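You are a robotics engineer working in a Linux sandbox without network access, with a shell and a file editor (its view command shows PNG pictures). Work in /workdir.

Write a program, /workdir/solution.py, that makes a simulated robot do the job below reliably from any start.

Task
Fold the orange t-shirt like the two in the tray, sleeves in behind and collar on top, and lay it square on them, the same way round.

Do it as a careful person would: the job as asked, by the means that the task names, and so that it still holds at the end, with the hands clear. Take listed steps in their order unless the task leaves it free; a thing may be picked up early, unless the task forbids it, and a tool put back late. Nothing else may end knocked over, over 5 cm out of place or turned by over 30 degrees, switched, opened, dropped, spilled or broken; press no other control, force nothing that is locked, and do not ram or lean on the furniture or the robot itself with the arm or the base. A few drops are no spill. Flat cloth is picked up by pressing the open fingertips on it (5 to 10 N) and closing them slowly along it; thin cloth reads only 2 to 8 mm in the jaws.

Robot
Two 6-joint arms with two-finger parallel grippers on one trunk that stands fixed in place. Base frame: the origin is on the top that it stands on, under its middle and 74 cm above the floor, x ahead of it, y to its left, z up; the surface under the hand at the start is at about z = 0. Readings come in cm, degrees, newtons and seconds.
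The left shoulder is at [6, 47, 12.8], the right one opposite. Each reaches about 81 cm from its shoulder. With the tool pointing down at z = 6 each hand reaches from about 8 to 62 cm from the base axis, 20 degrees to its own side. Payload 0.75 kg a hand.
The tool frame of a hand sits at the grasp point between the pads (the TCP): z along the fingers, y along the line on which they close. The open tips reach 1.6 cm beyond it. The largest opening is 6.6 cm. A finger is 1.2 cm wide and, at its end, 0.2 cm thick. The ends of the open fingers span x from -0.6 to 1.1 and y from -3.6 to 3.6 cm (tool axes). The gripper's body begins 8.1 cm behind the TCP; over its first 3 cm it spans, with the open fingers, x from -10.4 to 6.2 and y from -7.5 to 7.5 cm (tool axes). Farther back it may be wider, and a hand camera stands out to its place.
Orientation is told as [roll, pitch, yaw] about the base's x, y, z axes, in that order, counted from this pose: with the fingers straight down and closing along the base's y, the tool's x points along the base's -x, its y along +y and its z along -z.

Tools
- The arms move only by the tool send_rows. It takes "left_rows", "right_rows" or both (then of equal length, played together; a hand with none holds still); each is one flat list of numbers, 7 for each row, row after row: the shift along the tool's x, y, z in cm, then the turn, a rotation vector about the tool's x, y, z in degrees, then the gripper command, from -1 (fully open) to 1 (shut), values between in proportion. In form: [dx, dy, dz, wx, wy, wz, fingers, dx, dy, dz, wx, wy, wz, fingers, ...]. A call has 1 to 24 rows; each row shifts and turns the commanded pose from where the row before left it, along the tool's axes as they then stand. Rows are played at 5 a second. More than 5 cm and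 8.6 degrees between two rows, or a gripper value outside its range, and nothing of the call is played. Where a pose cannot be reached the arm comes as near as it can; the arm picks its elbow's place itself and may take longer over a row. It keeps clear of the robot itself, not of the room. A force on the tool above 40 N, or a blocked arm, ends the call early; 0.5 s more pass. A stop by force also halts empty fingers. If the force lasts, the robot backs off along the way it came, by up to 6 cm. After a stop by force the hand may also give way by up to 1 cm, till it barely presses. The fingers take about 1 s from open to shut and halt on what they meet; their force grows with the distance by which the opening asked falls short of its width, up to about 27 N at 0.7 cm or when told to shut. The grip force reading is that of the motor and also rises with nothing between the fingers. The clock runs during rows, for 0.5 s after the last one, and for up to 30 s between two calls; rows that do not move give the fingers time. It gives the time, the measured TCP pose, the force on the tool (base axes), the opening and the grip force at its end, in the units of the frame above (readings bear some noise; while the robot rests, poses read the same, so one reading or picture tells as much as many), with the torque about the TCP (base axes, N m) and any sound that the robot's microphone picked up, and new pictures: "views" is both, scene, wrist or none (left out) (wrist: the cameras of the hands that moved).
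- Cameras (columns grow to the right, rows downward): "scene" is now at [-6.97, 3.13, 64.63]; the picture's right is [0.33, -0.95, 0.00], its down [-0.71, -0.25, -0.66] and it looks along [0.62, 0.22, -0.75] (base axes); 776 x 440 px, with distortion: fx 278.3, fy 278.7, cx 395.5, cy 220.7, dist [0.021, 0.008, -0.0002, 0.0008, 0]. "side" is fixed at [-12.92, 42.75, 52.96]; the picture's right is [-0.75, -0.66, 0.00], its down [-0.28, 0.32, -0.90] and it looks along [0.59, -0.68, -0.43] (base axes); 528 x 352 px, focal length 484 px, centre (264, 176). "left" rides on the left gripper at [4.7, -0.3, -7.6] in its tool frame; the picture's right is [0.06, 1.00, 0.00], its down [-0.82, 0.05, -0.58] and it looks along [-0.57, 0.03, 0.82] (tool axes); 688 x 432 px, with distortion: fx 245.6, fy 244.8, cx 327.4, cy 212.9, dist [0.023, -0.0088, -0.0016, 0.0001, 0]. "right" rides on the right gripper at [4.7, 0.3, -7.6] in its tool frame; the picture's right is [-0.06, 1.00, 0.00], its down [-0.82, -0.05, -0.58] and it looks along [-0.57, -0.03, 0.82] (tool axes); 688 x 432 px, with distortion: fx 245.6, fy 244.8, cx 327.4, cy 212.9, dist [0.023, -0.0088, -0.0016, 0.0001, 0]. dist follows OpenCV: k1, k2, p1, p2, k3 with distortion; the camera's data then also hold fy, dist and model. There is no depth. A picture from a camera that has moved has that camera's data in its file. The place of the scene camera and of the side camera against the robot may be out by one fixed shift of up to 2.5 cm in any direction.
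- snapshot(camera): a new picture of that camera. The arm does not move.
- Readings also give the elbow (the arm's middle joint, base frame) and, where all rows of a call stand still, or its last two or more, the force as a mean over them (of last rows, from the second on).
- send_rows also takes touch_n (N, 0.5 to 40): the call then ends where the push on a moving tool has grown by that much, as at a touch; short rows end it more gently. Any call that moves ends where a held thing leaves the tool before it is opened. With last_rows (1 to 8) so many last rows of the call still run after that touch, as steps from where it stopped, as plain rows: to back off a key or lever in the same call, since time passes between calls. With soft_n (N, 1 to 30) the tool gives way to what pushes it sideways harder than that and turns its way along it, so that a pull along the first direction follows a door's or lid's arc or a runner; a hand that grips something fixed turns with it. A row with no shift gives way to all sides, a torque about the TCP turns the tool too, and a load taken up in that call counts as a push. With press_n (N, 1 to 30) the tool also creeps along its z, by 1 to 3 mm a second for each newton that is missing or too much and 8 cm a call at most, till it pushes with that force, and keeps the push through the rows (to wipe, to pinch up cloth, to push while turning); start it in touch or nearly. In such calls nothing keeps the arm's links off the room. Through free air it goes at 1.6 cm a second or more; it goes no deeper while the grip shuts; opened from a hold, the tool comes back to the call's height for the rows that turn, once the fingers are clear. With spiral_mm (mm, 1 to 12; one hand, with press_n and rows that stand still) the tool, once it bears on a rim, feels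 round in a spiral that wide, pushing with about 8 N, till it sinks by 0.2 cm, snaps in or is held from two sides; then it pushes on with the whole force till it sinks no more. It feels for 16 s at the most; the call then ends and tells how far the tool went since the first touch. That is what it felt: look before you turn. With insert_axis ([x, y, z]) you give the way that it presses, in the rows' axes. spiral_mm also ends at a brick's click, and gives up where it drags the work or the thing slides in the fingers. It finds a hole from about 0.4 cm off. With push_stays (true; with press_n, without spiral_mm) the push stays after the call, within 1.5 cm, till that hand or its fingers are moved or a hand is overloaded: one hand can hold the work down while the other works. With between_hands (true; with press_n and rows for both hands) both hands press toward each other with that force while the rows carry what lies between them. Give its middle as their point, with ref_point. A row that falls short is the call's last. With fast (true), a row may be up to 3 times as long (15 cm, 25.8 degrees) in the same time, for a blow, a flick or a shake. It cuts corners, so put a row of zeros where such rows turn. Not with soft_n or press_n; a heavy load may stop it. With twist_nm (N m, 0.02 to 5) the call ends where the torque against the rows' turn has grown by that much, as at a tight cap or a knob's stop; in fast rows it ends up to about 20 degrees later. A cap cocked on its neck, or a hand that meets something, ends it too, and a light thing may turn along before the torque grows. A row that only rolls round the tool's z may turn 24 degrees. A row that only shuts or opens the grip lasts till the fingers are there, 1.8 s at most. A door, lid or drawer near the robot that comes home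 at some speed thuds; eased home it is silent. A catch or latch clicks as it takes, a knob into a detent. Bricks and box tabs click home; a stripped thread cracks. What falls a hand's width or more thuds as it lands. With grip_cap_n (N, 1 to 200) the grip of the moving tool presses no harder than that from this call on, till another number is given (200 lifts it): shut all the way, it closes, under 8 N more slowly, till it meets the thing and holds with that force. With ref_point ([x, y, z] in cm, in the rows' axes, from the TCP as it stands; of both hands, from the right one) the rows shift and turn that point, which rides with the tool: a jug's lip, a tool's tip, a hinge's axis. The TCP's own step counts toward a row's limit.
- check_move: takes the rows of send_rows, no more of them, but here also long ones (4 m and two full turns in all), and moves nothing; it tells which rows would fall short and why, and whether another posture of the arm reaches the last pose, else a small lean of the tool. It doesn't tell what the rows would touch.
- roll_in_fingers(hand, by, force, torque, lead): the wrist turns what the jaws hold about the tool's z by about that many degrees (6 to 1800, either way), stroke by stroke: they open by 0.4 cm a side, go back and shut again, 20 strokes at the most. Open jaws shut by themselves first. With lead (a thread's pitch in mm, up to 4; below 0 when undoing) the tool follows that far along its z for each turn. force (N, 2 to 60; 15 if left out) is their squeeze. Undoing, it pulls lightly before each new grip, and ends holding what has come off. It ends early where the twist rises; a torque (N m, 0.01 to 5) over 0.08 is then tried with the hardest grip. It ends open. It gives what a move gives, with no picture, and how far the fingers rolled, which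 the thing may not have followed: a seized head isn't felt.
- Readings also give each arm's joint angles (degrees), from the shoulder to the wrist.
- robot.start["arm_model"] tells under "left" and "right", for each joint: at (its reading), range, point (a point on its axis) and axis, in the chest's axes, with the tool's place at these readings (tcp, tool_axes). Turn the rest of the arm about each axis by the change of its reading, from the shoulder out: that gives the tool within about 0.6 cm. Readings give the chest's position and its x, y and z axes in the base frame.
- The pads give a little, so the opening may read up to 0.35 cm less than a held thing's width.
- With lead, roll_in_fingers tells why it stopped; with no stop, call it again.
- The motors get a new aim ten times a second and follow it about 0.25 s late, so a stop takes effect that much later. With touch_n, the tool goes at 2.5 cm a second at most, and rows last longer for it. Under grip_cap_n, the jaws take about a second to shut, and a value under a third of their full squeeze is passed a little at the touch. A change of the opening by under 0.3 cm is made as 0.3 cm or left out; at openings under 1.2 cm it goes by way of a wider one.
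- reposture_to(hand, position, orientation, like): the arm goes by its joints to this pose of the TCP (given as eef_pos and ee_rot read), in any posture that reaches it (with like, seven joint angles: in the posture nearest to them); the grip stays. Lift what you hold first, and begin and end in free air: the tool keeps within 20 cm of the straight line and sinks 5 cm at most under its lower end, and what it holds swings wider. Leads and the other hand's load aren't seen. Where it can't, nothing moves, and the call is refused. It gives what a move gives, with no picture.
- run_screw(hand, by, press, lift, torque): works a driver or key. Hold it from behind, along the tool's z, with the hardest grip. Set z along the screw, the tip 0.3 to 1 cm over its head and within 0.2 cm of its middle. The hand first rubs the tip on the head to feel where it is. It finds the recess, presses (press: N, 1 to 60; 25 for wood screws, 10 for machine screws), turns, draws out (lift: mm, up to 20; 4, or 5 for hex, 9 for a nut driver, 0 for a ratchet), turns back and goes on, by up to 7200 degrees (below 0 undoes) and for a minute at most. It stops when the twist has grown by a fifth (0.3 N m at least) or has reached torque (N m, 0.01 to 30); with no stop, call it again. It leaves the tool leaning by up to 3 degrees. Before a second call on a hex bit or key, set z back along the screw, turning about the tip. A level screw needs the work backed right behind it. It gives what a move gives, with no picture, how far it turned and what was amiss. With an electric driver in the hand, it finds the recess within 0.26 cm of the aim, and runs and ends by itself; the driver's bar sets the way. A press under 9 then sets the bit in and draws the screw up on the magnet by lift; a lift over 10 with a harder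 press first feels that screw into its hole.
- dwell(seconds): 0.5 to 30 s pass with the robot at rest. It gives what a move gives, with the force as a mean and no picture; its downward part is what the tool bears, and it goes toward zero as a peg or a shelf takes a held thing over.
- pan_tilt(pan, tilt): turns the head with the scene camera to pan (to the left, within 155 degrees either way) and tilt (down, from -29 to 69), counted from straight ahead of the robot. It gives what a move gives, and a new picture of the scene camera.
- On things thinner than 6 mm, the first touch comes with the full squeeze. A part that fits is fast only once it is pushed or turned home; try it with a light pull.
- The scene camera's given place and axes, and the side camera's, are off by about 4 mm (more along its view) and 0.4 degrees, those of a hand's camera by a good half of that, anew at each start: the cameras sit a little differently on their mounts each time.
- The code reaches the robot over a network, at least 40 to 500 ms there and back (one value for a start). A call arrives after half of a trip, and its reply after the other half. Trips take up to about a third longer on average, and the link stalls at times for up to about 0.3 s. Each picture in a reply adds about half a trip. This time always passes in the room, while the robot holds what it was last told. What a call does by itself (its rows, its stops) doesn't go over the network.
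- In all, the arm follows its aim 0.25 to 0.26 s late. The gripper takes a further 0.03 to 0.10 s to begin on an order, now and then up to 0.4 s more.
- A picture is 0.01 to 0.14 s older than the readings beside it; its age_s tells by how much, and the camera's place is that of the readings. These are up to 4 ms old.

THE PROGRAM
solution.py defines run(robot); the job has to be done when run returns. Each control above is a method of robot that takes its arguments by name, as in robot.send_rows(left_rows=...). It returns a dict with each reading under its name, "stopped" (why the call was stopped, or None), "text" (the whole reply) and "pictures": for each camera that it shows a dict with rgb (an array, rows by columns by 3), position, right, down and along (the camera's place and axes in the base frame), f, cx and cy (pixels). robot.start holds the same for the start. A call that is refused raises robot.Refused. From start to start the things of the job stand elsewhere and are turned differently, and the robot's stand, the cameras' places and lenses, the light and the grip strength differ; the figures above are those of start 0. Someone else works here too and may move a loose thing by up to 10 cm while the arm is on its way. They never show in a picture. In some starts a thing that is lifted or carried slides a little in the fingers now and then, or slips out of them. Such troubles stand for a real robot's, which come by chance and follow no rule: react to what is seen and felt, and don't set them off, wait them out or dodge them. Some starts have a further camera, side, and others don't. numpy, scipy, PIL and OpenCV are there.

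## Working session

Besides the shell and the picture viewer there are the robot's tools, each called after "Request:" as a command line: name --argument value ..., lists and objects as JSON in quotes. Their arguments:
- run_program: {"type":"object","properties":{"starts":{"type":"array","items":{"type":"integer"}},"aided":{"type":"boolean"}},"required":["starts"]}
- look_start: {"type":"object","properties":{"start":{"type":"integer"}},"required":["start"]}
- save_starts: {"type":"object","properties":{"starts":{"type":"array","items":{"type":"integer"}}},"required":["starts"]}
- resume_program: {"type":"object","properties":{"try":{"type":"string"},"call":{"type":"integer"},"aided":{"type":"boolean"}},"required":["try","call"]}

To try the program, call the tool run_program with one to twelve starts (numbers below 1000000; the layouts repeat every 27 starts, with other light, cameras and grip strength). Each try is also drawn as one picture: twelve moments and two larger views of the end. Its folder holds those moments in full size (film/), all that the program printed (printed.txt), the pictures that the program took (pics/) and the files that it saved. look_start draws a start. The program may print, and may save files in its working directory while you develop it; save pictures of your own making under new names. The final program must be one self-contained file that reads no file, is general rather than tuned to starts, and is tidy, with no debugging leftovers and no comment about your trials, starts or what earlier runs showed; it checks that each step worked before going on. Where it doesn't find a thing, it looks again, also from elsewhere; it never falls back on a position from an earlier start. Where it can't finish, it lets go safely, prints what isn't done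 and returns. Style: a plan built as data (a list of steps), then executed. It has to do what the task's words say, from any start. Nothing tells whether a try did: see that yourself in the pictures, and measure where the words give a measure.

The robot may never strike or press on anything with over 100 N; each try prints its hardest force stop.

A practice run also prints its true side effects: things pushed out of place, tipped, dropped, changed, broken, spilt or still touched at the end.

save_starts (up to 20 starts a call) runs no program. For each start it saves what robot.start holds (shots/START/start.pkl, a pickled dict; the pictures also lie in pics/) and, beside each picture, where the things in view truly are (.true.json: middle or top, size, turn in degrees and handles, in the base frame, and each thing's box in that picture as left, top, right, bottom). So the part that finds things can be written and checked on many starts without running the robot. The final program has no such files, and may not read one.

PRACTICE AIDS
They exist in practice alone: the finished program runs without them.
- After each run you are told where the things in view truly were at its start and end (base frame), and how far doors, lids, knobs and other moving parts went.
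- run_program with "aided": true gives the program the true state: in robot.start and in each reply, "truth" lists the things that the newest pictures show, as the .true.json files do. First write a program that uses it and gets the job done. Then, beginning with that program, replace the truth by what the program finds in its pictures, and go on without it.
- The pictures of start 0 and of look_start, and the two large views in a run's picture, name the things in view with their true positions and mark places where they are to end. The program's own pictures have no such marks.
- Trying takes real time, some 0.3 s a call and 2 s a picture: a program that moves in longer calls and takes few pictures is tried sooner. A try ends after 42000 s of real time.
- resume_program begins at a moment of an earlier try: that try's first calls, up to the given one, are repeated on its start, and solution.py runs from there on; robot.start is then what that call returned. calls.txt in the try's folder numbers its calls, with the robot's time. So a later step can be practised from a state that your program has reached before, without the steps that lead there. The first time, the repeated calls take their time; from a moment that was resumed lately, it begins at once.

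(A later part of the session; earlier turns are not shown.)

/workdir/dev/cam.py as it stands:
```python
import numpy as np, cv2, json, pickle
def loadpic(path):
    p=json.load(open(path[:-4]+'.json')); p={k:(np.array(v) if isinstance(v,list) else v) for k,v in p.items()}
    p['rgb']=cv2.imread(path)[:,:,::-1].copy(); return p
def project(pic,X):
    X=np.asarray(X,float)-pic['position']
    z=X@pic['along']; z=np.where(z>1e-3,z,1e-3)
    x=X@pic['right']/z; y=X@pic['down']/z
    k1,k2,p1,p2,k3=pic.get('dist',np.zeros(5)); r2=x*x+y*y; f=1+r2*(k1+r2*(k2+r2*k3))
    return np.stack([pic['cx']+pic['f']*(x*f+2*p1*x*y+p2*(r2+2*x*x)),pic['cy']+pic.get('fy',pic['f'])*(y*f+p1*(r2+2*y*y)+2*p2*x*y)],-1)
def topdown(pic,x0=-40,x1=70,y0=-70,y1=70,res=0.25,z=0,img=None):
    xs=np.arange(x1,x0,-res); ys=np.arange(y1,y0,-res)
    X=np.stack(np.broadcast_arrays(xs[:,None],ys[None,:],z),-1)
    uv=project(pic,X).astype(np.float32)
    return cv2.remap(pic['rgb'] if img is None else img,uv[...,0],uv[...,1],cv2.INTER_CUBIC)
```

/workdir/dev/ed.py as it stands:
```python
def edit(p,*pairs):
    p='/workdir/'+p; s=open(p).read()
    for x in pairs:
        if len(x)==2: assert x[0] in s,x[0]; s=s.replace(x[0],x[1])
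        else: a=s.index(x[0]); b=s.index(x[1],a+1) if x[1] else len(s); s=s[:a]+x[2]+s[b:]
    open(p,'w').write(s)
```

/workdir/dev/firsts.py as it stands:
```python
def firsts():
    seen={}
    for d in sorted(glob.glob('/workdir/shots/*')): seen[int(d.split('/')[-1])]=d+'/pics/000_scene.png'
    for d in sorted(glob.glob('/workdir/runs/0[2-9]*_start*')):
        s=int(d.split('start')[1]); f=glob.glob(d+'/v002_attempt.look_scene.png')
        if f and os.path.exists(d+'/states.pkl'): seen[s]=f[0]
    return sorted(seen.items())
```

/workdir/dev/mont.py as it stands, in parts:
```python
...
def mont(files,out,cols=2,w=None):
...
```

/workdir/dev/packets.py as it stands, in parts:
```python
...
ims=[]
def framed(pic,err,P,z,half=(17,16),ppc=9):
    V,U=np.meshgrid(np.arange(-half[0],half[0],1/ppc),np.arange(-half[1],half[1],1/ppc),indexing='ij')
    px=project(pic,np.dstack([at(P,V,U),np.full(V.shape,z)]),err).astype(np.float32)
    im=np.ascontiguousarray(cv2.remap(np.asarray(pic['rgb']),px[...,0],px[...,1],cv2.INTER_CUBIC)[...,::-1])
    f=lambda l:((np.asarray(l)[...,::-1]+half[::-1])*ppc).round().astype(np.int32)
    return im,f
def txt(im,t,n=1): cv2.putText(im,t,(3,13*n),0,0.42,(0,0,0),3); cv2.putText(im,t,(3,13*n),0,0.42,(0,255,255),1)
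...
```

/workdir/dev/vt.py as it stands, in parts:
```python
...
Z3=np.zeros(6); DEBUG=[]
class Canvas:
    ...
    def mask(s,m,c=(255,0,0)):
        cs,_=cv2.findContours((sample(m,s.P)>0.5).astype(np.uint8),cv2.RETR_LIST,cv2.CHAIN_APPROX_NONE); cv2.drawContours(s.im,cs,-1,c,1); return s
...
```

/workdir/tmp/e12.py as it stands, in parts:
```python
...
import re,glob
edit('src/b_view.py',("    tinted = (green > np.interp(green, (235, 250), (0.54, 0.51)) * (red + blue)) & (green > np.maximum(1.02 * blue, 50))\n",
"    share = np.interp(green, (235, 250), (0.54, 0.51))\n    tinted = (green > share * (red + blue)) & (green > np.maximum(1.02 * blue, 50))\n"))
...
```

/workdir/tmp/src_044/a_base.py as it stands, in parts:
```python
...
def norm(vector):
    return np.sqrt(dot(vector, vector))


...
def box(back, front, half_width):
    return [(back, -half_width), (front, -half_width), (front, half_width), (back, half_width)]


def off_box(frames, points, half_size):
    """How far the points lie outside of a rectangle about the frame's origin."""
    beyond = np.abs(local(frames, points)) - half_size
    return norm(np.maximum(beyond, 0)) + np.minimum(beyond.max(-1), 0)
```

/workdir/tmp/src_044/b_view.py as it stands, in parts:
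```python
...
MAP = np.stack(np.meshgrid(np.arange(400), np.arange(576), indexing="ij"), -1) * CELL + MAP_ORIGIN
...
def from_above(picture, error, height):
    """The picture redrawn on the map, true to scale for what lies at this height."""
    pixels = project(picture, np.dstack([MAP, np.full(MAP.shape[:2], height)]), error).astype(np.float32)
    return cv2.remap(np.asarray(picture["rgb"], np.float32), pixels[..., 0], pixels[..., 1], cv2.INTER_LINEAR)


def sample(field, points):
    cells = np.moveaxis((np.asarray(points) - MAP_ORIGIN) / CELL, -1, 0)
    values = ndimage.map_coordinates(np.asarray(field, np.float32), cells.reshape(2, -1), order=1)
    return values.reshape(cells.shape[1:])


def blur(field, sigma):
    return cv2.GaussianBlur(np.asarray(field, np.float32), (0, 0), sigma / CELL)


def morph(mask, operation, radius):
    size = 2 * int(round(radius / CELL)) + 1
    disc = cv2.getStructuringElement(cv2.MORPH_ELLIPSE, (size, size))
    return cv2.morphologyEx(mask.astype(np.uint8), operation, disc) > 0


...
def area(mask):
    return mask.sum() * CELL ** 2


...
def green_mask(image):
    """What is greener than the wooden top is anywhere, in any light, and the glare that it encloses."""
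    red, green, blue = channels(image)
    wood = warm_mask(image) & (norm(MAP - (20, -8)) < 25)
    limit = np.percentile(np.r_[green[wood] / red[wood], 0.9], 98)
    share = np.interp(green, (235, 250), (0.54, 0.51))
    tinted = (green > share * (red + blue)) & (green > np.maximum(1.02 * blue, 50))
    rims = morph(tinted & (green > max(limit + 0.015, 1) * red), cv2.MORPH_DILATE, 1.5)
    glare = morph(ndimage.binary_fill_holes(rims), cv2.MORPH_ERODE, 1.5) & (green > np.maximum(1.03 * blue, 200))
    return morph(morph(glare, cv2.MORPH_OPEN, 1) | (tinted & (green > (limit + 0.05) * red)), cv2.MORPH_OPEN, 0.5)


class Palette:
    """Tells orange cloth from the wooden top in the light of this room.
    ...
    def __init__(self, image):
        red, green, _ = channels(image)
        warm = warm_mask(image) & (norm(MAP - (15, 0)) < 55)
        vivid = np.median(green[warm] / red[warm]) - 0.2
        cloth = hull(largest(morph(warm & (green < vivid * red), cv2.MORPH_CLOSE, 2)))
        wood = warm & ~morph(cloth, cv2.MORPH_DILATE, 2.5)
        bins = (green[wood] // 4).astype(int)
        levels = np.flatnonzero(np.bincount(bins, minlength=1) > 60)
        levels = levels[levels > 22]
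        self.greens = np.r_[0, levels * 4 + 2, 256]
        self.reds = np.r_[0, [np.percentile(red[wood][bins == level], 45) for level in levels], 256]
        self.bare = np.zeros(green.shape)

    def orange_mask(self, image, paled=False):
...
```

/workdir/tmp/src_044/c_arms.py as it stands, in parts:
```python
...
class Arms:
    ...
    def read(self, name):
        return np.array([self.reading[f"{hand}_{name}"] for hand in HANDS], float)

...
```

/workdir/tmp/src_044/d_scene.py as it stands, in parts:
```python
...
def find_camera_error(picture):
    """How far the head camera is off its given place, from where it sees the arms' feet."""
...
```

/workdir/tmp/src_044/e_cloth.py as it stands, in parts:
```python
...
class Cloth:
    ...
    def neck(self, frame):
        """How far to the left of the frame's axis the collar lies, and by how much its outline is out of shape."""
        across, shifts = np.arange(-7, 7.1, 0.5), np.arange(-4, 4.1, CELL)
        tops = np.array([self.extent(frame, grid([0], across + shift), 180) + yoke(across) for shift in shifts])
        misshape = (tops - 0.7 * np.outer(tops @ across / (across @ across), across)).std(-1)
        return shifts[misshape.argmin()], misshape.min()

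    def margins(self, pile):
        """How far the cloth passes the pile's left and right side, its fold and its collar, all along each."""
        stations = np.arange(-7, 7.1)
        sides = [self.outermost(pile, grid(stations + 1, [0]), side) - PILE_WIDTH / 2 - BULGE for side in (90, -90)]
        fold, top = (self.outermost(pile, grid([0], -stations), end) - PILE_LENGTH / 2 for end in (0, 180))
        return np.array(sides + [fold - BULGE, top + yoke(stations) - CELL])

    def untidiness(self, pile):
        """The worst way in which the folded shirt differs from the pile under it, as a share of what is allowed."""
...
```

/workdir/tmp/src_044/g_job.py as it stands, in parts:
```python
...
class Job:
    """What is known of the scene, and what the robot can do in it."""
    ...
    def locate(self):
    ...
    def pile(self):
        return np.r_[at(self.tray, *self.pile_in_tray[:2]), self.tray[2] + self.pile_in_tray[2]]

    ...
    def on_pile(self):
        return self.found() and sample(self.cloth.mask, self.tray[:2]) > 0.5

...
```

```bash
cd /workdir; ls runs/044_start405/film; python3 -c "
import cv2,glob
for f in sorted(glob.glob('runs/044_start405/film/*.png')): print(f,cv2.imread(f).shape)
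print(cv2.imread('runs/044_start405/film.png').shape)"; cat dev/mont.py; cat dev/story.py; cat runs/044_start405/pics/002_scene.json
```

```text
00_0s.png
01_21s.png
02_35s.png
03_58s.png
04_72s.png
05_101s.png
06_121s.png
07_152s.png
08_168s.png
09_194s.png
10_219s.png
11_248s.png
runs/044_start405/film/00_0s.png (400, 640, 3)
runs/044_start405/film/01_21s.png (400, 640, 3)
runs/044_start405/film/02_35s.png (400, 640, 3)
runs/044_start405/film/03_58s.png (400, 640, 3)
runs/044_start405/film/04_72s.png (400, 640, 3)
runs/044_start405/film/05_101s.png (400, 640, 3)
runs/044_start405/film/06_121s.png (400, 640, 3)
runs/044_start405/film/07_152s.png (400, 640, 3)
runs/044_start405/film/08_168s.png (400, 640, 3)
runs/044_start405/film/09_194s.png (400, 640, 3)
runs/044_start405/film/10_219s.png (400, 640, 3)
runs/044_start405/film/11_248s.png (400, 640, 3)
(1000, 1280, 3)
import sys,cv2,numpy as np,os
def mont(files,out,cols=2,w=None):
    ims=[cv2.imread(f) if isinstance(f,str) else f for f in files]
    W=w or max(i.shape[1] for i in ims)
    ims=[cv2.resize(i,(W,int(round(i.shape[0]*W/i.shape[1]))),interpolation=cv2.INTER_AREA if W<i.shape[1] else cv2.INTER_CUBIC) for i in ims]
    H=max(i.shape[0] for i in ims)
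    rows=(len(ims)+cols-1)//cols
    c=np.zeros((rows*H,cols*W,3),np.uint8)
    for k,(i,f) in enumerate(zip(ims,files)):
        y,x=k//cols*H,k%cols*W
        c[y:y+i.shape[0],x:x+W]=i
        if isinstance(f,str):
            cv2.putText(c,os.path.basename(f)[:-4],(x+4,y+16),0,0.55,(0,0,0),3);cv2.putText(c,os.path.basename(f)[:-4],(x+4,y+16),0,0.55,(0,255,255),1)
    cv2.imwrite(out,c)
if __name__=='__main__':
    mont(sys.argv[4:],sys.argv[1],int(sys.argv[2]),int(sys.argv[3]))
# usage: story.py RUN [starts] [--acts a,b] [--ppc n] : one row of top-down views for each start
exec(open('/workdir/dev/vt.py').read())
import argparse
ap=argparse.ArgumentParser(); ap.add_argument('run'); ap.add_argument('starts',nargs='*'); ap.add_argument('--acts'); ap.add_argument('--ppc',type=float,default=2.6); ap.add_argument('--cols',type=int,default=9); ap.add_argument('--rows',action='store_true'); ap.add_argument('--box',default='2,60,-36,34'); ap.add_argument('--plain',action='store_true')
A=ap.parse_args(); ims=[]
ds=[f'/workdir/runs/{A.run}_start{s}' for s in A.starts] or sorted(glob.glob(f'/workdir/runs/{A.run}_start*'),key=lambda d:int(d.split('start')[1]))
for d in ds:
    if not os.path.exists(d+'/states.pkl'): continue
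    row=[]
    for st in pickle.load(open(d+'/states.pkl','rb')):
        if (st['act'] not in A.acts.split(',')) if A.acts else st['act']=='search': continue
        f=glob.glob(f"{d}/v{st['k']:03d}_*scene.png")
        if not f or st['error'] is None: continue
        c=Canvas(from_above(loadpic(f[0]),st['error'],5.9 if st.get('on_pile') else .7),*map(float,A.box.split(',')),A.ppc,f"{d.split('start')[1]}:{st['k']} {st['act'][:9]}"+(' F' if st.get('flat') is not None else '')+(' H' if st.get('halved') else '')+(' OK' if st.get('laid') else ''))
        t=st['truth'].get('orange t-shirt')
        if not A.plain:
            if st.get('hem') is not None: c.poly(st['hem'],(255,255,255))
            if t and 'own_corners' in t: k=np.array(t['own_corners'])[:,:2]; c.dots(k[:2],(255,0,0),2).dots(k[2:],(0,130,0),2).dots(t['neck'][:2],(0,0,0),2)
        row.append(c.im)
    if A.rows and row: row=(row+[row[0]*0]*A.cols)[:A.cols]
    ims+=row
mont(ims,'/workdir/tmp/m.png',A.cols); print(len(ims))
{"position": [-8.03, -0.01, 62.88], "right": [-0.0005, -1.0, 0.0], "down": [-0.8662, 0.0005, -0.4996], "along": [0.4996, -0.0003, -0.8662], "f": 270.1, "cx": 395.5, "cy": 220.7, "fy": 270.5, "dist": [0.021, 0.008, -0.0002, 0.0008, 0], "model": "radial", "age_s": 0.103}
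```

View /workdir/runs/044_start405/film.png

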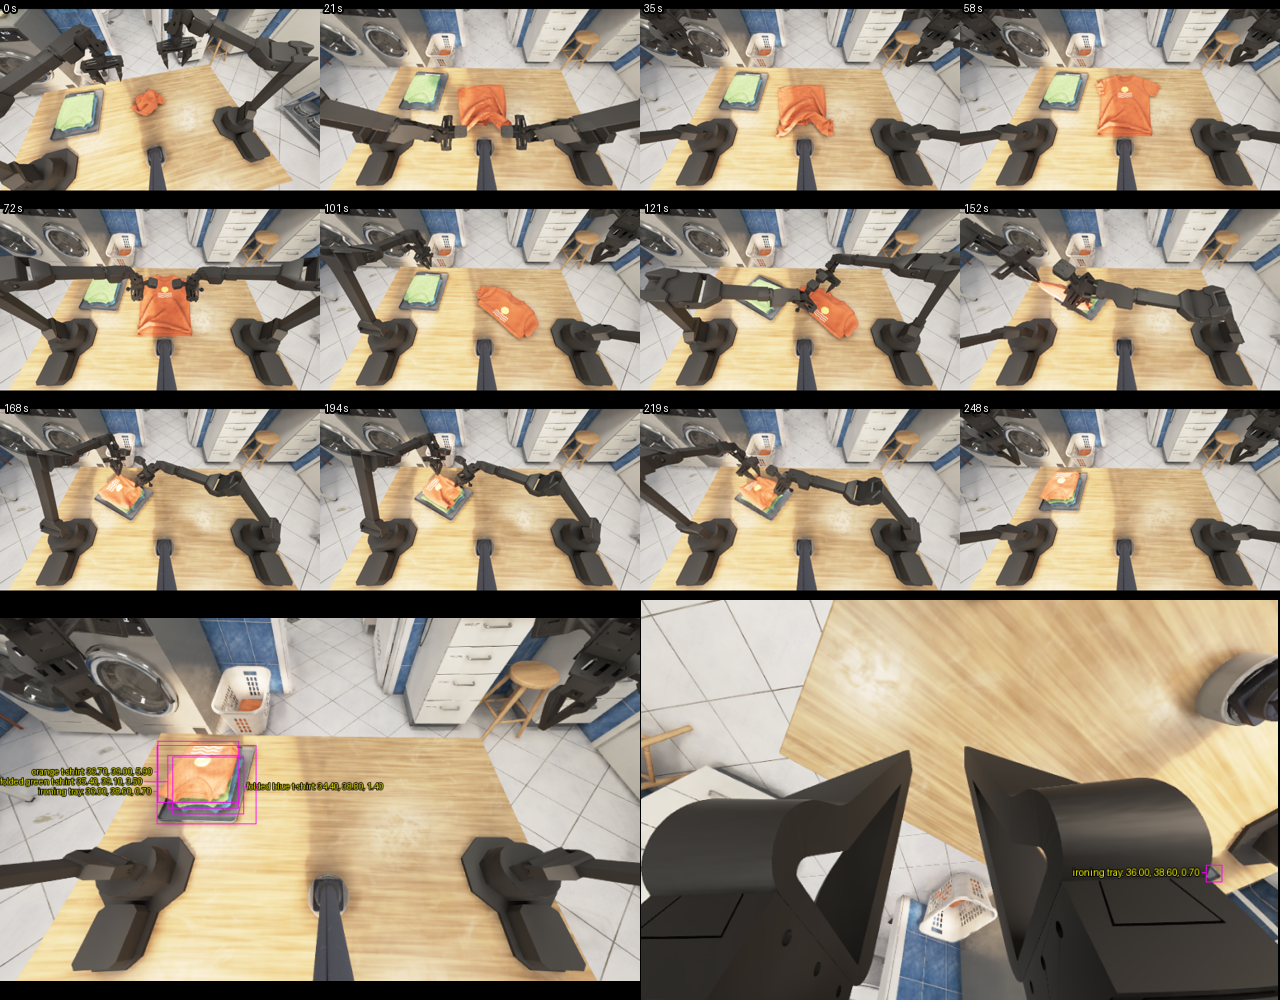

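```bash
cd /workdir; cat > dev/seen.py <<'E'
# usage: seen.py RUN [starts] [--story] : judges clean runs from their pics/ alone
__name__='x'
exec(open('/workdir/dev/packets.py').read())
import argparse
ap=argparse.ArgumentParser(); ap.add_argument('run'); ap.add_argument('starts',nargs='*'); ap.add_argument('--story',action='store_true'); ap.add_argument('--ppc',type=float,default=2.2); ap.add_argument('--cols',type=int,default=0); ap.add_argument('--box',default='0,62,-38,52'); ap.add_argument('--range',default='0,9999'); ap.add_argument('--final',action='store_true')
A=ap.parse_args(); ims=[]
ds=[f'/workdir/runs/{A.run}_start{s}' for s in A.starts] or sorted(glob.glob(f'/workdir/runs/{A.run}_start*'),key=lambda d:int(d.split('start')[1]))
num=lambda f:int(os.path.basename(f).split('_')[0])
def parked(pic,err):
    im=from_above(pic,err,0); return area((im.max(-1)<95)&(norm(MAP-(30,0))<20))<250 and area((im.max(-1)<95)&(off_box(np.r_[32.,-30,0],MAP,(8,10))<0))<30
for d in ds:
    s=d.split('start')[1]; fs=sorted(glob.glob(d+'/pics/*_scene.png'),key=num)[1:]
    job=Job.__new__(Job); job.tray=job.home=job.pile_in_tray=job.error=job.cloth=None; job.surveyed=job.tray_taken=False
    for f in fs:
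        job.picture=loadpic(f)
        if job.locate(): break
    err=job.error
    if A.story:
        lo,hi=map(int,A.range.split(','))
        ims+=[Canvas(from_above(loadpic(f),err,.7),*map(float,A.box.split(',')),A.ppc,f'{s}:{num(f)}').im for f in fs if lo<=num(f)<=hi]; continue
    job.tray_taken=True; first=True; nums=[num(f) for f in fs]
    for f in fs:
        pic=job.picture=loadpic(f)
        if num(f)+1 not in nums and num(f)+2 not in nums and f!=fs[-1]: continue
        job.locate()
        if not job.on_pile(): first=True; continue
        if not first: continue
        first=False
        P=job.pile(); c=job.cloth; m=c.margins(P)
        print(s,num(f),'untidy %.2f'%c.untidiness(P),'L,R,fold,top',np.median(m,-1).round(1),'max',m.max(-1).round(1),'min',m.min(-1).round(1),'neck',np.round(c.neck(P),2))
        im,g=framed(pic,err,P,5.9,ppc=8); cv2.polylines(im,[g(box(-11.45,11.45,9.45))],True,(255,255,255),1); txt(im,f'{s}:{num(f)} {c.untidiness(P):.2f}'); ims.append(im)
mont(ims,'/workdir/tmp/m.png',A.cols or (8 if A.story else 6))
E
timeout 570 python3 dev/seen.py 044
```

```text
405 101 untidy 0.84 L,R,fold,top [ 1.4  0.2  0.5 -1.6] max [ 1.6  0.9  1.  -1.3] min [ 0.2 -0.8 -0.1 -2.6] neck [0.75 0.18]
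406 74 untidy 0.54 L,R,fold,top [ 0.7  0.4 -0.  -0.3] max [ 1.1  0.7  1.1 -0.1] min [-0.1 -0.3 -0.3 -1.2] neck [0.25 0.23]
407 65 untidy 0.89 L,R,fold,top [ 0.2  1.6  0.6 -0.5] max [ 0.4  2.2  1.7 -0.3] min [-0.   1.  -0.1 -1.1] neck [0.   0.22]
407 83 untidy 4.38 L,R,fold,top [ 1.7 -6.1  8.  -9.2] max [ 5.2  1.6  8.2 -6.8] min [-10.  -10.    6.5 -11.6] neck [-4.    0.49]
408 123 untidy 0.80 L,R,fold,top [0.2 0.1 0.7 0.3] max [0.5 0.4 1.2 1. ] min [-0.5 -0.4  0.4 -1.5] neck [1.75 0.56]
408 254 untidy 0.91 L,R,fold,top [ 0.5 -0.  -0.3  2. ] max [0.6 0.2 0.5 2.7] min [-0.4 -0.3 -1.1  1. ] neck [-1.    0.29]
409 71 untidy 0.92 L,R,fold,top [ 0.1  1.2 -1.4  0.3] max [0.7 2.6 0.2 0.6] min [-1.   0.1 -1.6 -0.2] neck [-0.25  0.18]
410 105 untidy 0.80 L,R,fold,top [ 0.2 -0.1 -1.4 -0.6] max [ 0.5  0.5 -0.   0.2] min [ 0.1 -0.5 -2.6 -1.5] neck [1.75 0.31]
411 80 untidy 0.84 L,R,fold,top [ 0.5 -0.3  1.2  0.5] max [ 0.7 -0.1  1.5  0.8] min [-0.  -0.5  0.1 -0.3] neck [-0.25  0.32]
411 273 untidy 4.31 L,R,fold,top [ 0.1  0.6 -3.9  2.6] max [ 0.5  1.  -2.6  2.9] min [ -0.8 -10.   -4.5  -1.1] neck [0.   0.68]
411 391 untidy 0.66 L,R,fold,top [ 0.5 -1.3 -0.8 -0.2] max [ 1.5 -0.8  0.5  0.3] min [-0.5 -1.5 -0.9 -2.3] neck [1.25 0.34]
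412 61 untidy 0.65 L,R,fold,top [-0.   0.9  0.6 -0.8] max [ 0.1  1.1  2.4 -0.3] min [-0.5  0.5 -0.1 -1.6] neck [0.25 0.28]
413 78 untidy 0.74 L,R,fold,top [ 1.   0.1 -1.5  0.2] max [ 1.5  0.6 -0.8  1. ] min [ 0.5 -0.4 -1.8 -1.8] neck [0.75 0.24]
414 83 untidy 0.55 L,R,fold,top [-0.   0.9 -0.  -0.1] max [0.2 1.7 0.2 0.6] min [-0.3  0.2 -1.  -0.8] neck [-0.75  0.23]
415 74 untidy 0.49 L,R,fold,top [ 0.7  0.4 -0.1  0.7] max [ 0.9  0.6 -0.   1.2] min [ 0.2 -0.  -1.4 -0.1] neck [-0.5  0.2]
416 75 untidy 0.48 L,R,fold,top [ 0.2  0.6  0.1 -0.2] max [0.4 1.  0.9 1. ] min [-0.5  0.5 -0.3 -1.1] neck [-1.   0.3]
```

View /workdir/tmp/m.png

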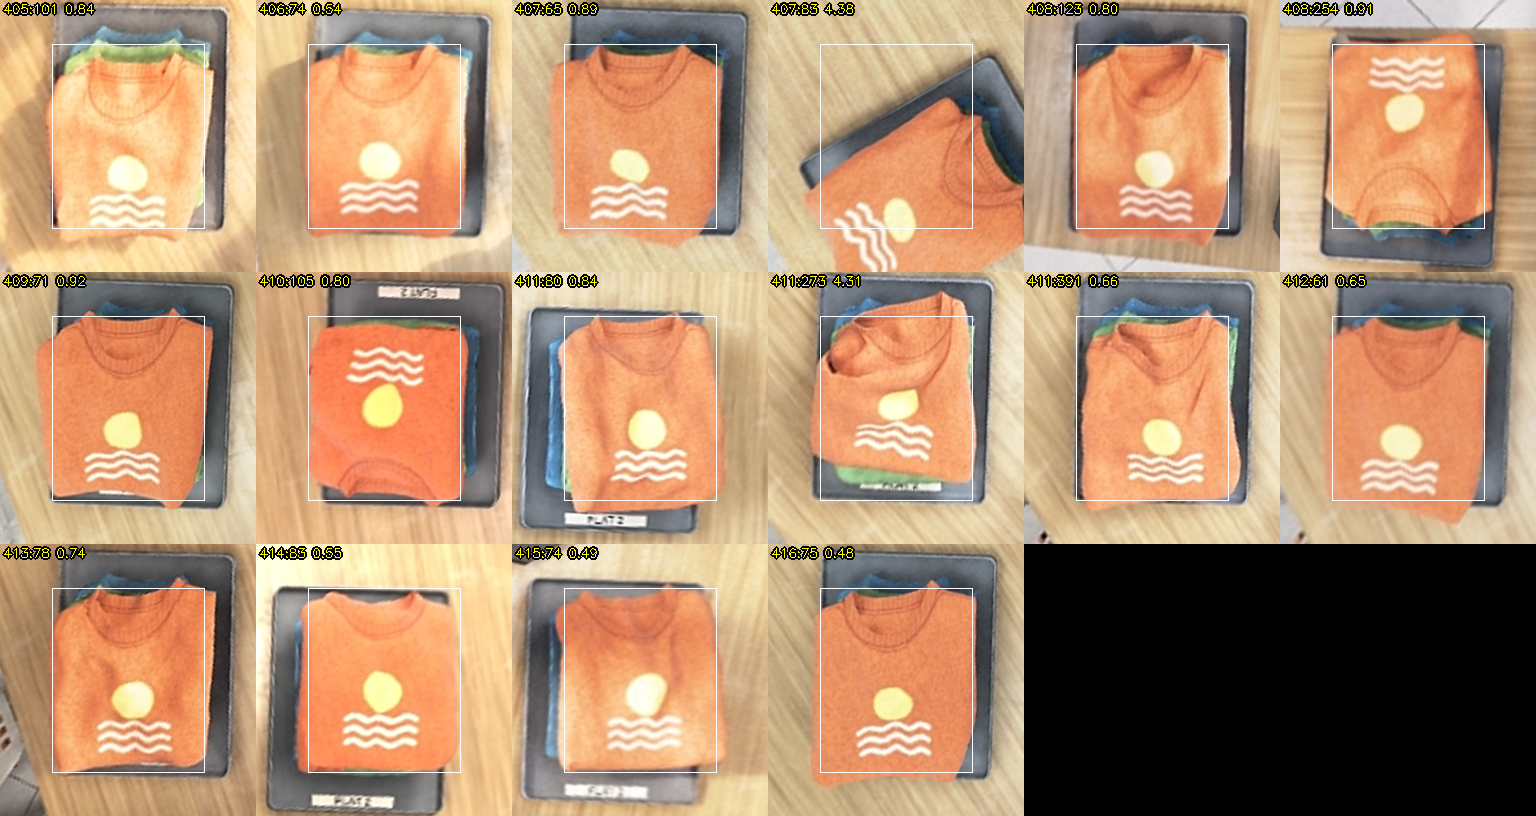

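```bash
cd /workdir; timeout 570 python3 dev/seen.py 044 411 --story --ppc 1.9 --cols 10 --box=2,60,-34,48; python3 -c "
import cv2; print(cv2.imread('/workdir/tmp/m.png').shape)"
```

```text
(999, 1560, 3)
```

View /workdir/tmp/m.png

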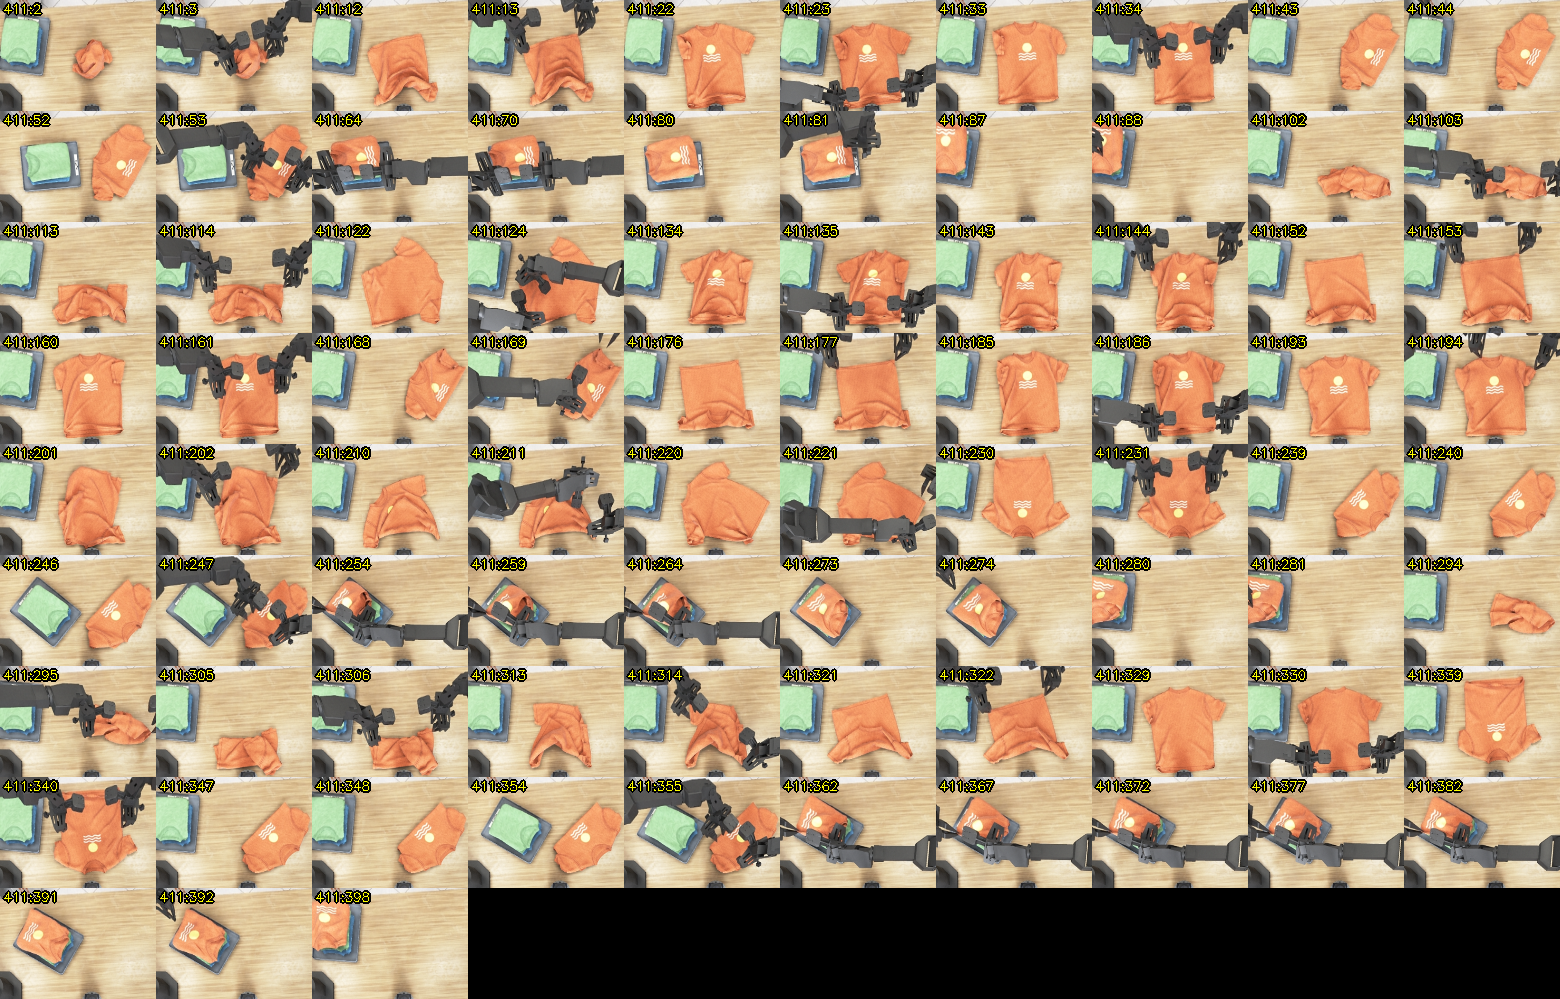

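```bash
cd /workdir; timeout 570 python3 dev/seen.py 044 405 414 --story --ppc 2.3 --cols 8 --box=2,60,-34,50; python3 -c "
import cv2; print(cv2.imread('/workdir/tmp/m.png').shape)"
```

```text
(804, 1552, 3)
```

View /workdir/tmp/m.png

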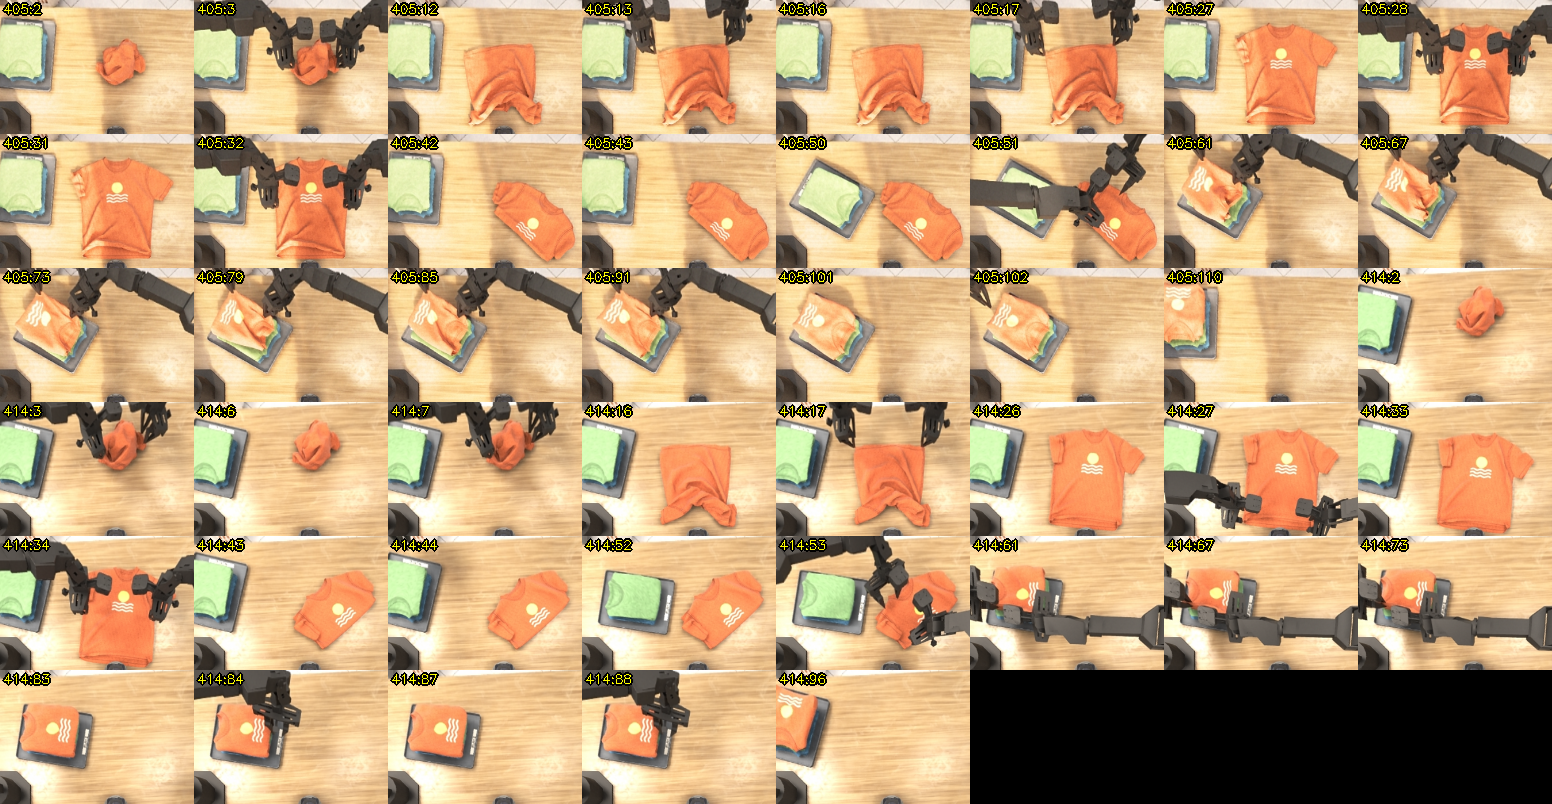

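```bash
cd /workdir; cat > tmp/al.py <<'E'
exec(open('/workdir/dev/vt.py').read())
ims=[]
for s,ks in ((414,(2,3,83,84)),(405,(12,13,27,28))):
    d=f'/workdir/runs/044_start{s}/pics/'
    p0=loadpic(d+'002_scene.png'); err=find_camera_error(p0); pal=Palette(from_above(p0,err,0))
    for k in ks:
        im=from_above(loadpic(d+f'{k:03d}_scene.png'),err,2)
        ims.append(Canvas(im,2,62,-34,56,4.2,f'{s}:{k}').mask(green_mask(im),(255,0,0)).mask(pal.orange_mask(im),(0,0,0)).im)
mont(ims,'/workdir/tmp/m.png',4)
E
python3 tmp/al.py
```

```text
(no output)
```

View /workdir/tmp/m.png

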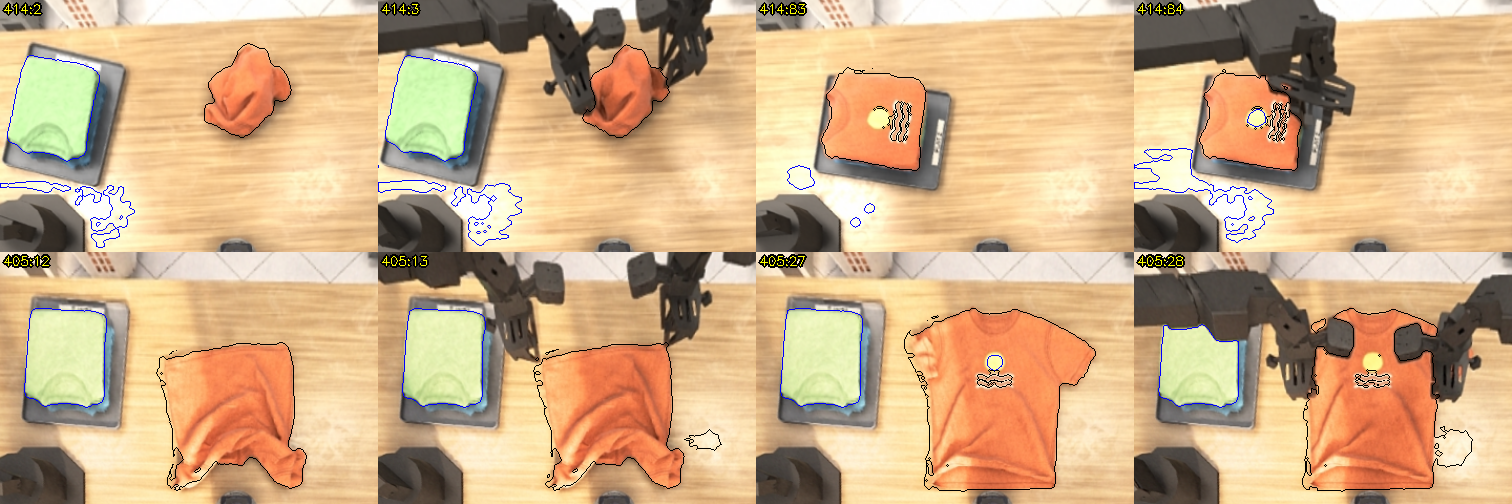

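```bash
cd /workdir; cat > tmp/al.py <<'E'
exec(open('/workdir/dev/vt.py').read())
for s,ks,pts in ((414,(2,3,83,84),[(12,32),(16,45),(14,28),(10,24),(35,42)]),(405,(12,13,27,28),[(17,-22),(42,12),(30,20),(30,-5)])):
    d=f'/workdir/runs/044_start{s}/pics/'
    p0=loadpic(d+'002_scene.png'); err=find_camera_error(p0); pal=Palette(from_above(p0,err,0))
    print(np.c_[pal.greens,pal.reds][-9:].round().tolist())
    for k in ks:
        p=loadpic(d+f'{k:03d}_scene.png'); im=from_above(p,err,2)
        print(s,k,[[int(sample(blur(im[...,c],.5),q)) for c in range(3)] for q in pts],np.percentile(p['rgb'].reshape(-1,3),99.8,axis=0))
E
python3 tmp/al.py; cat dev/look0.py; ls shots | wc -l; ls tmp/*.py | tr '\n' ' '
```

```text
[[226.0, 254.0], [230.0, 254.0], [234.0, 254.0], [238.0, 254.0], [242.0, 254.0], [246.0, 254.0], [250.0, 255.0], [254.0, 255.0], [256.0, 256.0]]
414 2 [[254, 254, 253], [211, 207, 186], [254, 254, 228], [253, 237, 192], [214, 254, 183]] [255. 255. 255.]
414 3 [[254, 254, 253], [210, 206, 184], [254, 254, 235], [253, 242, 197], [214, 253, 182]] [255. 255. 255.]
414 83 [[254, 254, 252], [211, 207, 186], [254, 253, 223], [251, 219, 174], [253, 241, 185]] [255. 255. 255.]
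414 84 [[254, 254, 252], [210, 207, 186], [254, 254, 231], [253, 241, 196], [253, 238, 182]] [255. 255. 255.]
[[222.0, 252.0], [226.0, 253.0], [230.0, 254.0], [234.0, 254.0], [238.0, 254.0], [242.0, 235.0], [246.0, 237.0], [250.0, 241.0], [256.0, 256.0]]
405 12 [[253, 233, 196], [252, 215, 151], [252, 223, 159], [235, 119, 76]] [255. 253. 239.]
405 13 [[254, 241, 211], [252, 213, 148], [251, 216, 151], [208, 100, 63]] [255. 253. 239.]
405 27 [[254, 234, 198], [251, 164, 102], [251, 221, 159], [243, 163, 121]] [255. 254. 239.]
405 28 [[254, 243, 215], [81, 67, 57], [158, 137, 106], [237, 154, 115]] [255. 253. 238.]
# the first look on all known starts, against the truth
exec(open('/workdir/dev/vt.py').read()); exec(open('/workdir/dev/firsts.py').read())
np.set_printoptions(precision=1,suppress=True)
def truth(s):
    out={}
    for k in [s]+list(range(s%27,400,27)):
        for f in glob.glob(f'/workdir/shots/{k}/pics/*.true.json'):
            j=json.load(open(f)); j=j if isinstance(j,list) else j.get('things',j)
            for t in j: out.setdefault(t['name'],t)
    return out
ims=[];n=0;B=[]
for s,f in firsts():
    p=loadpic(f); e=find_camera_error(p); t=truth(s); why=''
    if 'folded green t-shirt' not in t: continue
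    n+=1; g=t['folded green t-shirt']; P=np.r_[g['centre'][:2],g['yaw']-90]; tol=1.5
    if e is None:
        if 'runs' in f: why='noerr '
        e=Z3; tol=4.5
    pile=find_pile(p,e); tray=None
    if pile is None: why+='nopile'
    else:
        tray=find_tray(p,e,pile,3.2)
        if norm(pile[:2]-P[:2])>tol or abs(wrap(pile[2]-P[2]))>4: why+=f'pile {pile-P}'
        if tray is None: why+='notray'
    im=from_above(p,e,0.7); pal=Palette(im); m=pal.orange_mask(im); c=None
    if tray is not None:
        c=find_cloth(p,e,pal,find_table(p,e,tray))
        if c is None: why+='nocloth'
        elif not 200<c.area<400: why+=f'area {c.area:.0f}'
    w=(norm(MAP-(25,0))<25)&(im.max(-1)>110); B.append((np.percentile(im[w][:,1],75),s))
    if why:
        cv=Canvas(im,-10,62,-42,58,2.6,f'{s} {why}').mask(m).mask(green_mask(im),(0,0,255)); ims.append(cv.im)
print(n,len(ims),[(s,s%27,int(b)) for b,s in sorted(B)[::-1][:20]],sorted(B)[:4]); mont(ims,'/workdir/tmp/m.png',7)
160
tmp/a.py tmp/al.py tmp/clean.py tmp/dry.py tmp/e1.py tmp/e10.py tmp/e11.py tmp/e12.py tmp/e2.py tmp/e3.py tmp/e4.py tmp/e5.py tmp/e6.py tmp/e7.py tmp/e8.py tmp/e9.py tmp/f175.py tmp/first.py tmp/fitcol.py tmp/ik.py tmp/jam.py tmp/l3.py tmp/map.py tmp/masks.py tmp/p13.py tmp/park.py tmp/pl.py tmp/pv.py tmp/pv2.py tmp/q1.py tmp/r.py tmp/t1.py tmp/t10.py tmp/t2.py tmp/t3.py tmp/t4.py tmp/t5.py tmp/t6.py tmp/t7.py tmp/t8.py tmp/t9.py tmp/v.py tmp/vfit.py tmp/x.py tmp/y.py 
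```

```bash
cd /workdir; cat dev/firsts.py; timeout 280 python3 dev/look0.py; python3 - <<'E'
import sys; sys.path.insert(0,'dev')
from ed import edit
edit('src/b_view.py',('(green > max(limit + 0.015, 1) * red), cv2','(green > max(limit + 0.015, 1.007) * red), cv2'),
('''        self.reds = np.r_[0, [np.percentile(red[wood][bins == level], 45) for level in levels], 256]
''','''        reds = [np.percentile(red[wood][bins == level], 45) for level in levels]
        self.reds = np.maximum.accumulate(np.r_[0, reds, 256])
'''))
E
timeout 280 python3 dev/look0.py
```

```text
def firsts():
    seen={}
    for d in sorted(glob.glob('/workdir/shots/*')): seen[int(d.split('/')[-1])]=d+'/pics/000_scene.png'
    for d in sorted(glob.glob('/workdir/runs/0[2-9]*_start*')):
        s=int(d.split('start')[1]); f=glob.glob(d+'/v002_attempt.look_scene.png')
        if f and os.path.exists(d+'/states.pkl'): seen[s]=f[0]
    return sorted(seen.items())
228 5 [(175, 13, 254), (93, 12, 254), (22, 22, 248), (32, 5, 239), (205, 16, 236), (19, 19, 236), (54, 0, 236), (90, 9, 235), (218, 2, 233), (254, 11, 229), (11, 11, 228), (326, 2, 226), (5, 5, 226), (108, 0, 226), (24, 24, 225), (55, 1, 225), (17, 17, 224), (225, 9, 223), (105, 24, 222), (0, 0, 222)] [(np.float32(149.43555), 351), (np.float32(152.96973), 347), (np.float32(153.61426), 3), (np.float32(156.30078), 10)]
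228 6 [(175, 13, 254), (93, 12, 254), (22, 22, 248), (32, 5, 239), (205, 16, 236), (19, 19, 236), (54, 0, 236), (90, 9, 235), (218, 2, 233), (254, 11, 229), (11, 11, 228), (326, 2, 226), (5, 5, 226), (108, 0, 226), (24, 24, 225), (55, 1, 225), (17, 17, 224), (225, 9, 223), (105, 24, 222), (0, 0, 222)] [(np.float32(149.43555), 351), (np.float32(152.96973), 347), (np.float32(153.61426), 3), (np.float32(156.30078), 10)]
```

View /workdir/tmp/m.png

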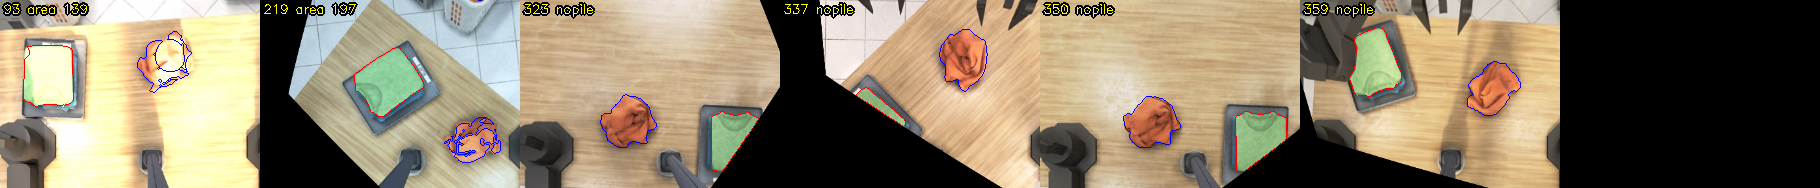

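```bash
cd /workdir; python3 - <<'E'
import sys; sys.path.insert(0,'dev')
from ed import edit
edit('src/b_view.py',
('''        reds = [np.percentile(red[wood][bins == level], 45) for level in levels]
        self.reds = np.maximum.accumulate(np.r_[0, reds, 256])
''','''        self.reds = np.r_[0, [np.percentile(red[wood][bins == level], 45) for level in levels], 256]
'''),('wood = warm & ~morph(cloth, cv2.MORPH_DILATE, 2.5)','wood = warm & (green < red + 1) & ~morph(cloth, cv2.MORPH_DILATE, 2.5)'))
E
cat >> dev/firsts.py <<'E'
_firsts=firsts
def firsts():
    seen=dict(_firsts())
    for d in glob.glob('/workdir/runs/0*_start*'):
        if int(d.split('/')[-1][:3])>=44 and os.path.exists(d+'/pics/002_scene.png'): seen[int(d.split('start')[1])]=d+'/pics/002_scene.png'
    return sorted(seen.items())
E
sed -i 's/range(s%27,400,27)/range(s%27,400,27)/' dev/look0.py
cat > tmp/al.py <<'E'
exec(open('/workdir/dev/vt.py').read()); exec(open('/workdir/dev/firsts.py').read())
ims=[]
for s,f in firsts():
    p=loadpic(f); e=find_camera_error(p); e=Z3 if e is None else e
    im=from_above(p,e,0); pal=Palette(im); drop=(np.maximum.accumulate(pal.reds)-pal.reds).max()
    if drop>5:
        print(s,'runs' in f,round(drop),np.c_[pal.greens,pal.reds].round().astype(int).tolist())
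        ims.append(Canvas(im,-25,70,-60,60,2.2,str(s)).mask(pal.orange_mask(im)).im)
mont(ims,'/workdir/tmp/m.png',6)
E
timeout 500 python3 tmp/al.py | cut -c1-420
```

```text
219 False 29 [[0, 0], [110, 151], [114, 122], [118, 124], [122, 128], [126, 132], [130, 136], [134, 142], [138, 146], [142, 150], [146, 154], [150, 159], [154, 163], [158, 166], [162, 169], [166, 173], [170, 177], [174, 181], [178, 185], [182, 189], [186, 193], [190, 196], [194, 199], [198, 202], [202, 204], [206, 207], [210, 209], [214, 212], [256, 256]]
408 True 43 [[0, 0], [94, 113], [98, 120], [102, 167], [106, 123], [110, 128], [114, 135], [118, 140], [122, 145], [126, 150], [130, 157], [134, 161], [138, 166], [142, 170], [146, 174], [150, 178], [154, 181], [158, 186], [162, 189], [166, 193], [170, 197], [174, 201], [178, 209], [182, 217], [186, 220], [190, 222], [194, 224], [198, 226], [202, 228], [206, 229], [210, 231], [214, 233], [218, 235], [222, 235], [256,
414 True 5 [[0, 0], [94, 106], [98, 114], [102, 121], [106, 126], [110, 132], [114, 136], [118, 131], [122, 133], [126, 144], [130, 147], [134, 161], [138, 167], [142, 174], [146, 179], [150, 184], [154, 190], [158, 195], [162, 201], [166, 205], [170, 211], [174, 216], [178, 221], [182, 225], [186, 229], [190, 234], [194, 237], [198, 241], [202, 244], [206, 248], [210, 250], [214, 252], [218, 254], [222, 254], [226, 
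```

View /workdir/tmp/m.png

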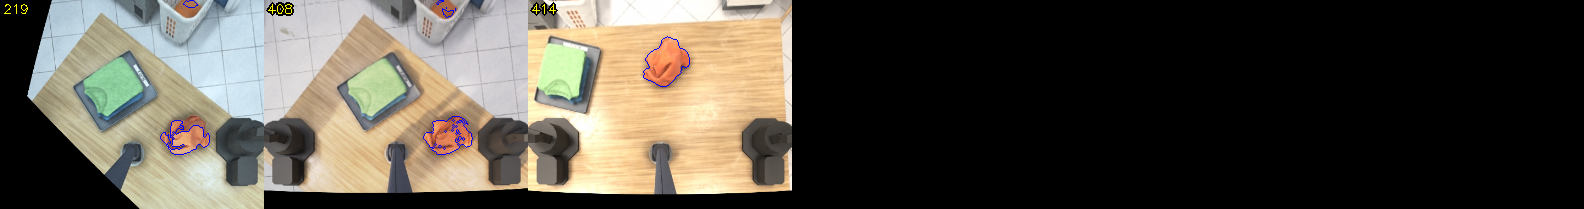

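```bash
cd /workdir; python3 - <<'E'
import sys; sys.path.insert(0,'dev')
from ed import edit
edit('src/b_view.py',
('''        self.reds = np.r_[0, [np.percentile(red[wood][bins == level], 45) for level in levels], 256]
''','''        reds = np.r_[0, [np.percentile(red[wood][bins == level], 45) for level in levels], 256]
        self.reds = np.minimum.accumulate(reds[::-1])[::-1]
'''))
E
cat > tmp/al.py <<'E'
exec(open('/workdir/dev/vt.py').read()); exec(open('/workdir/dev/firsts.py').read())
ims=[]
for s,f in firsts():
    if s%27!=3 and s not in (405,414,175,93,22): continue
    p=loadpic(f); e=find_camera_error(p); e=Z3 if e is None else e
    im=from_above(p,e,0); pal=Palette(im)
    ims.append(Canvas(im,-15,60,-50,60,2.2,str(s)).mask(pal.orange_mask(im)).mask(green_mask(im),(0,0,255)).im)
mont(ims,'/workdir/tmp/m2.png',6)
E
timeout 200 python3 tmp/al.py; timeout 350 python3 dev/look0.py | cut -c1-100
```

```text
240 5 [(175, 13, 254), (93, 12, 254), (22, 22, 248), (32, 5, 239), (205, 16, 236), (19, 19, 236), (5
```

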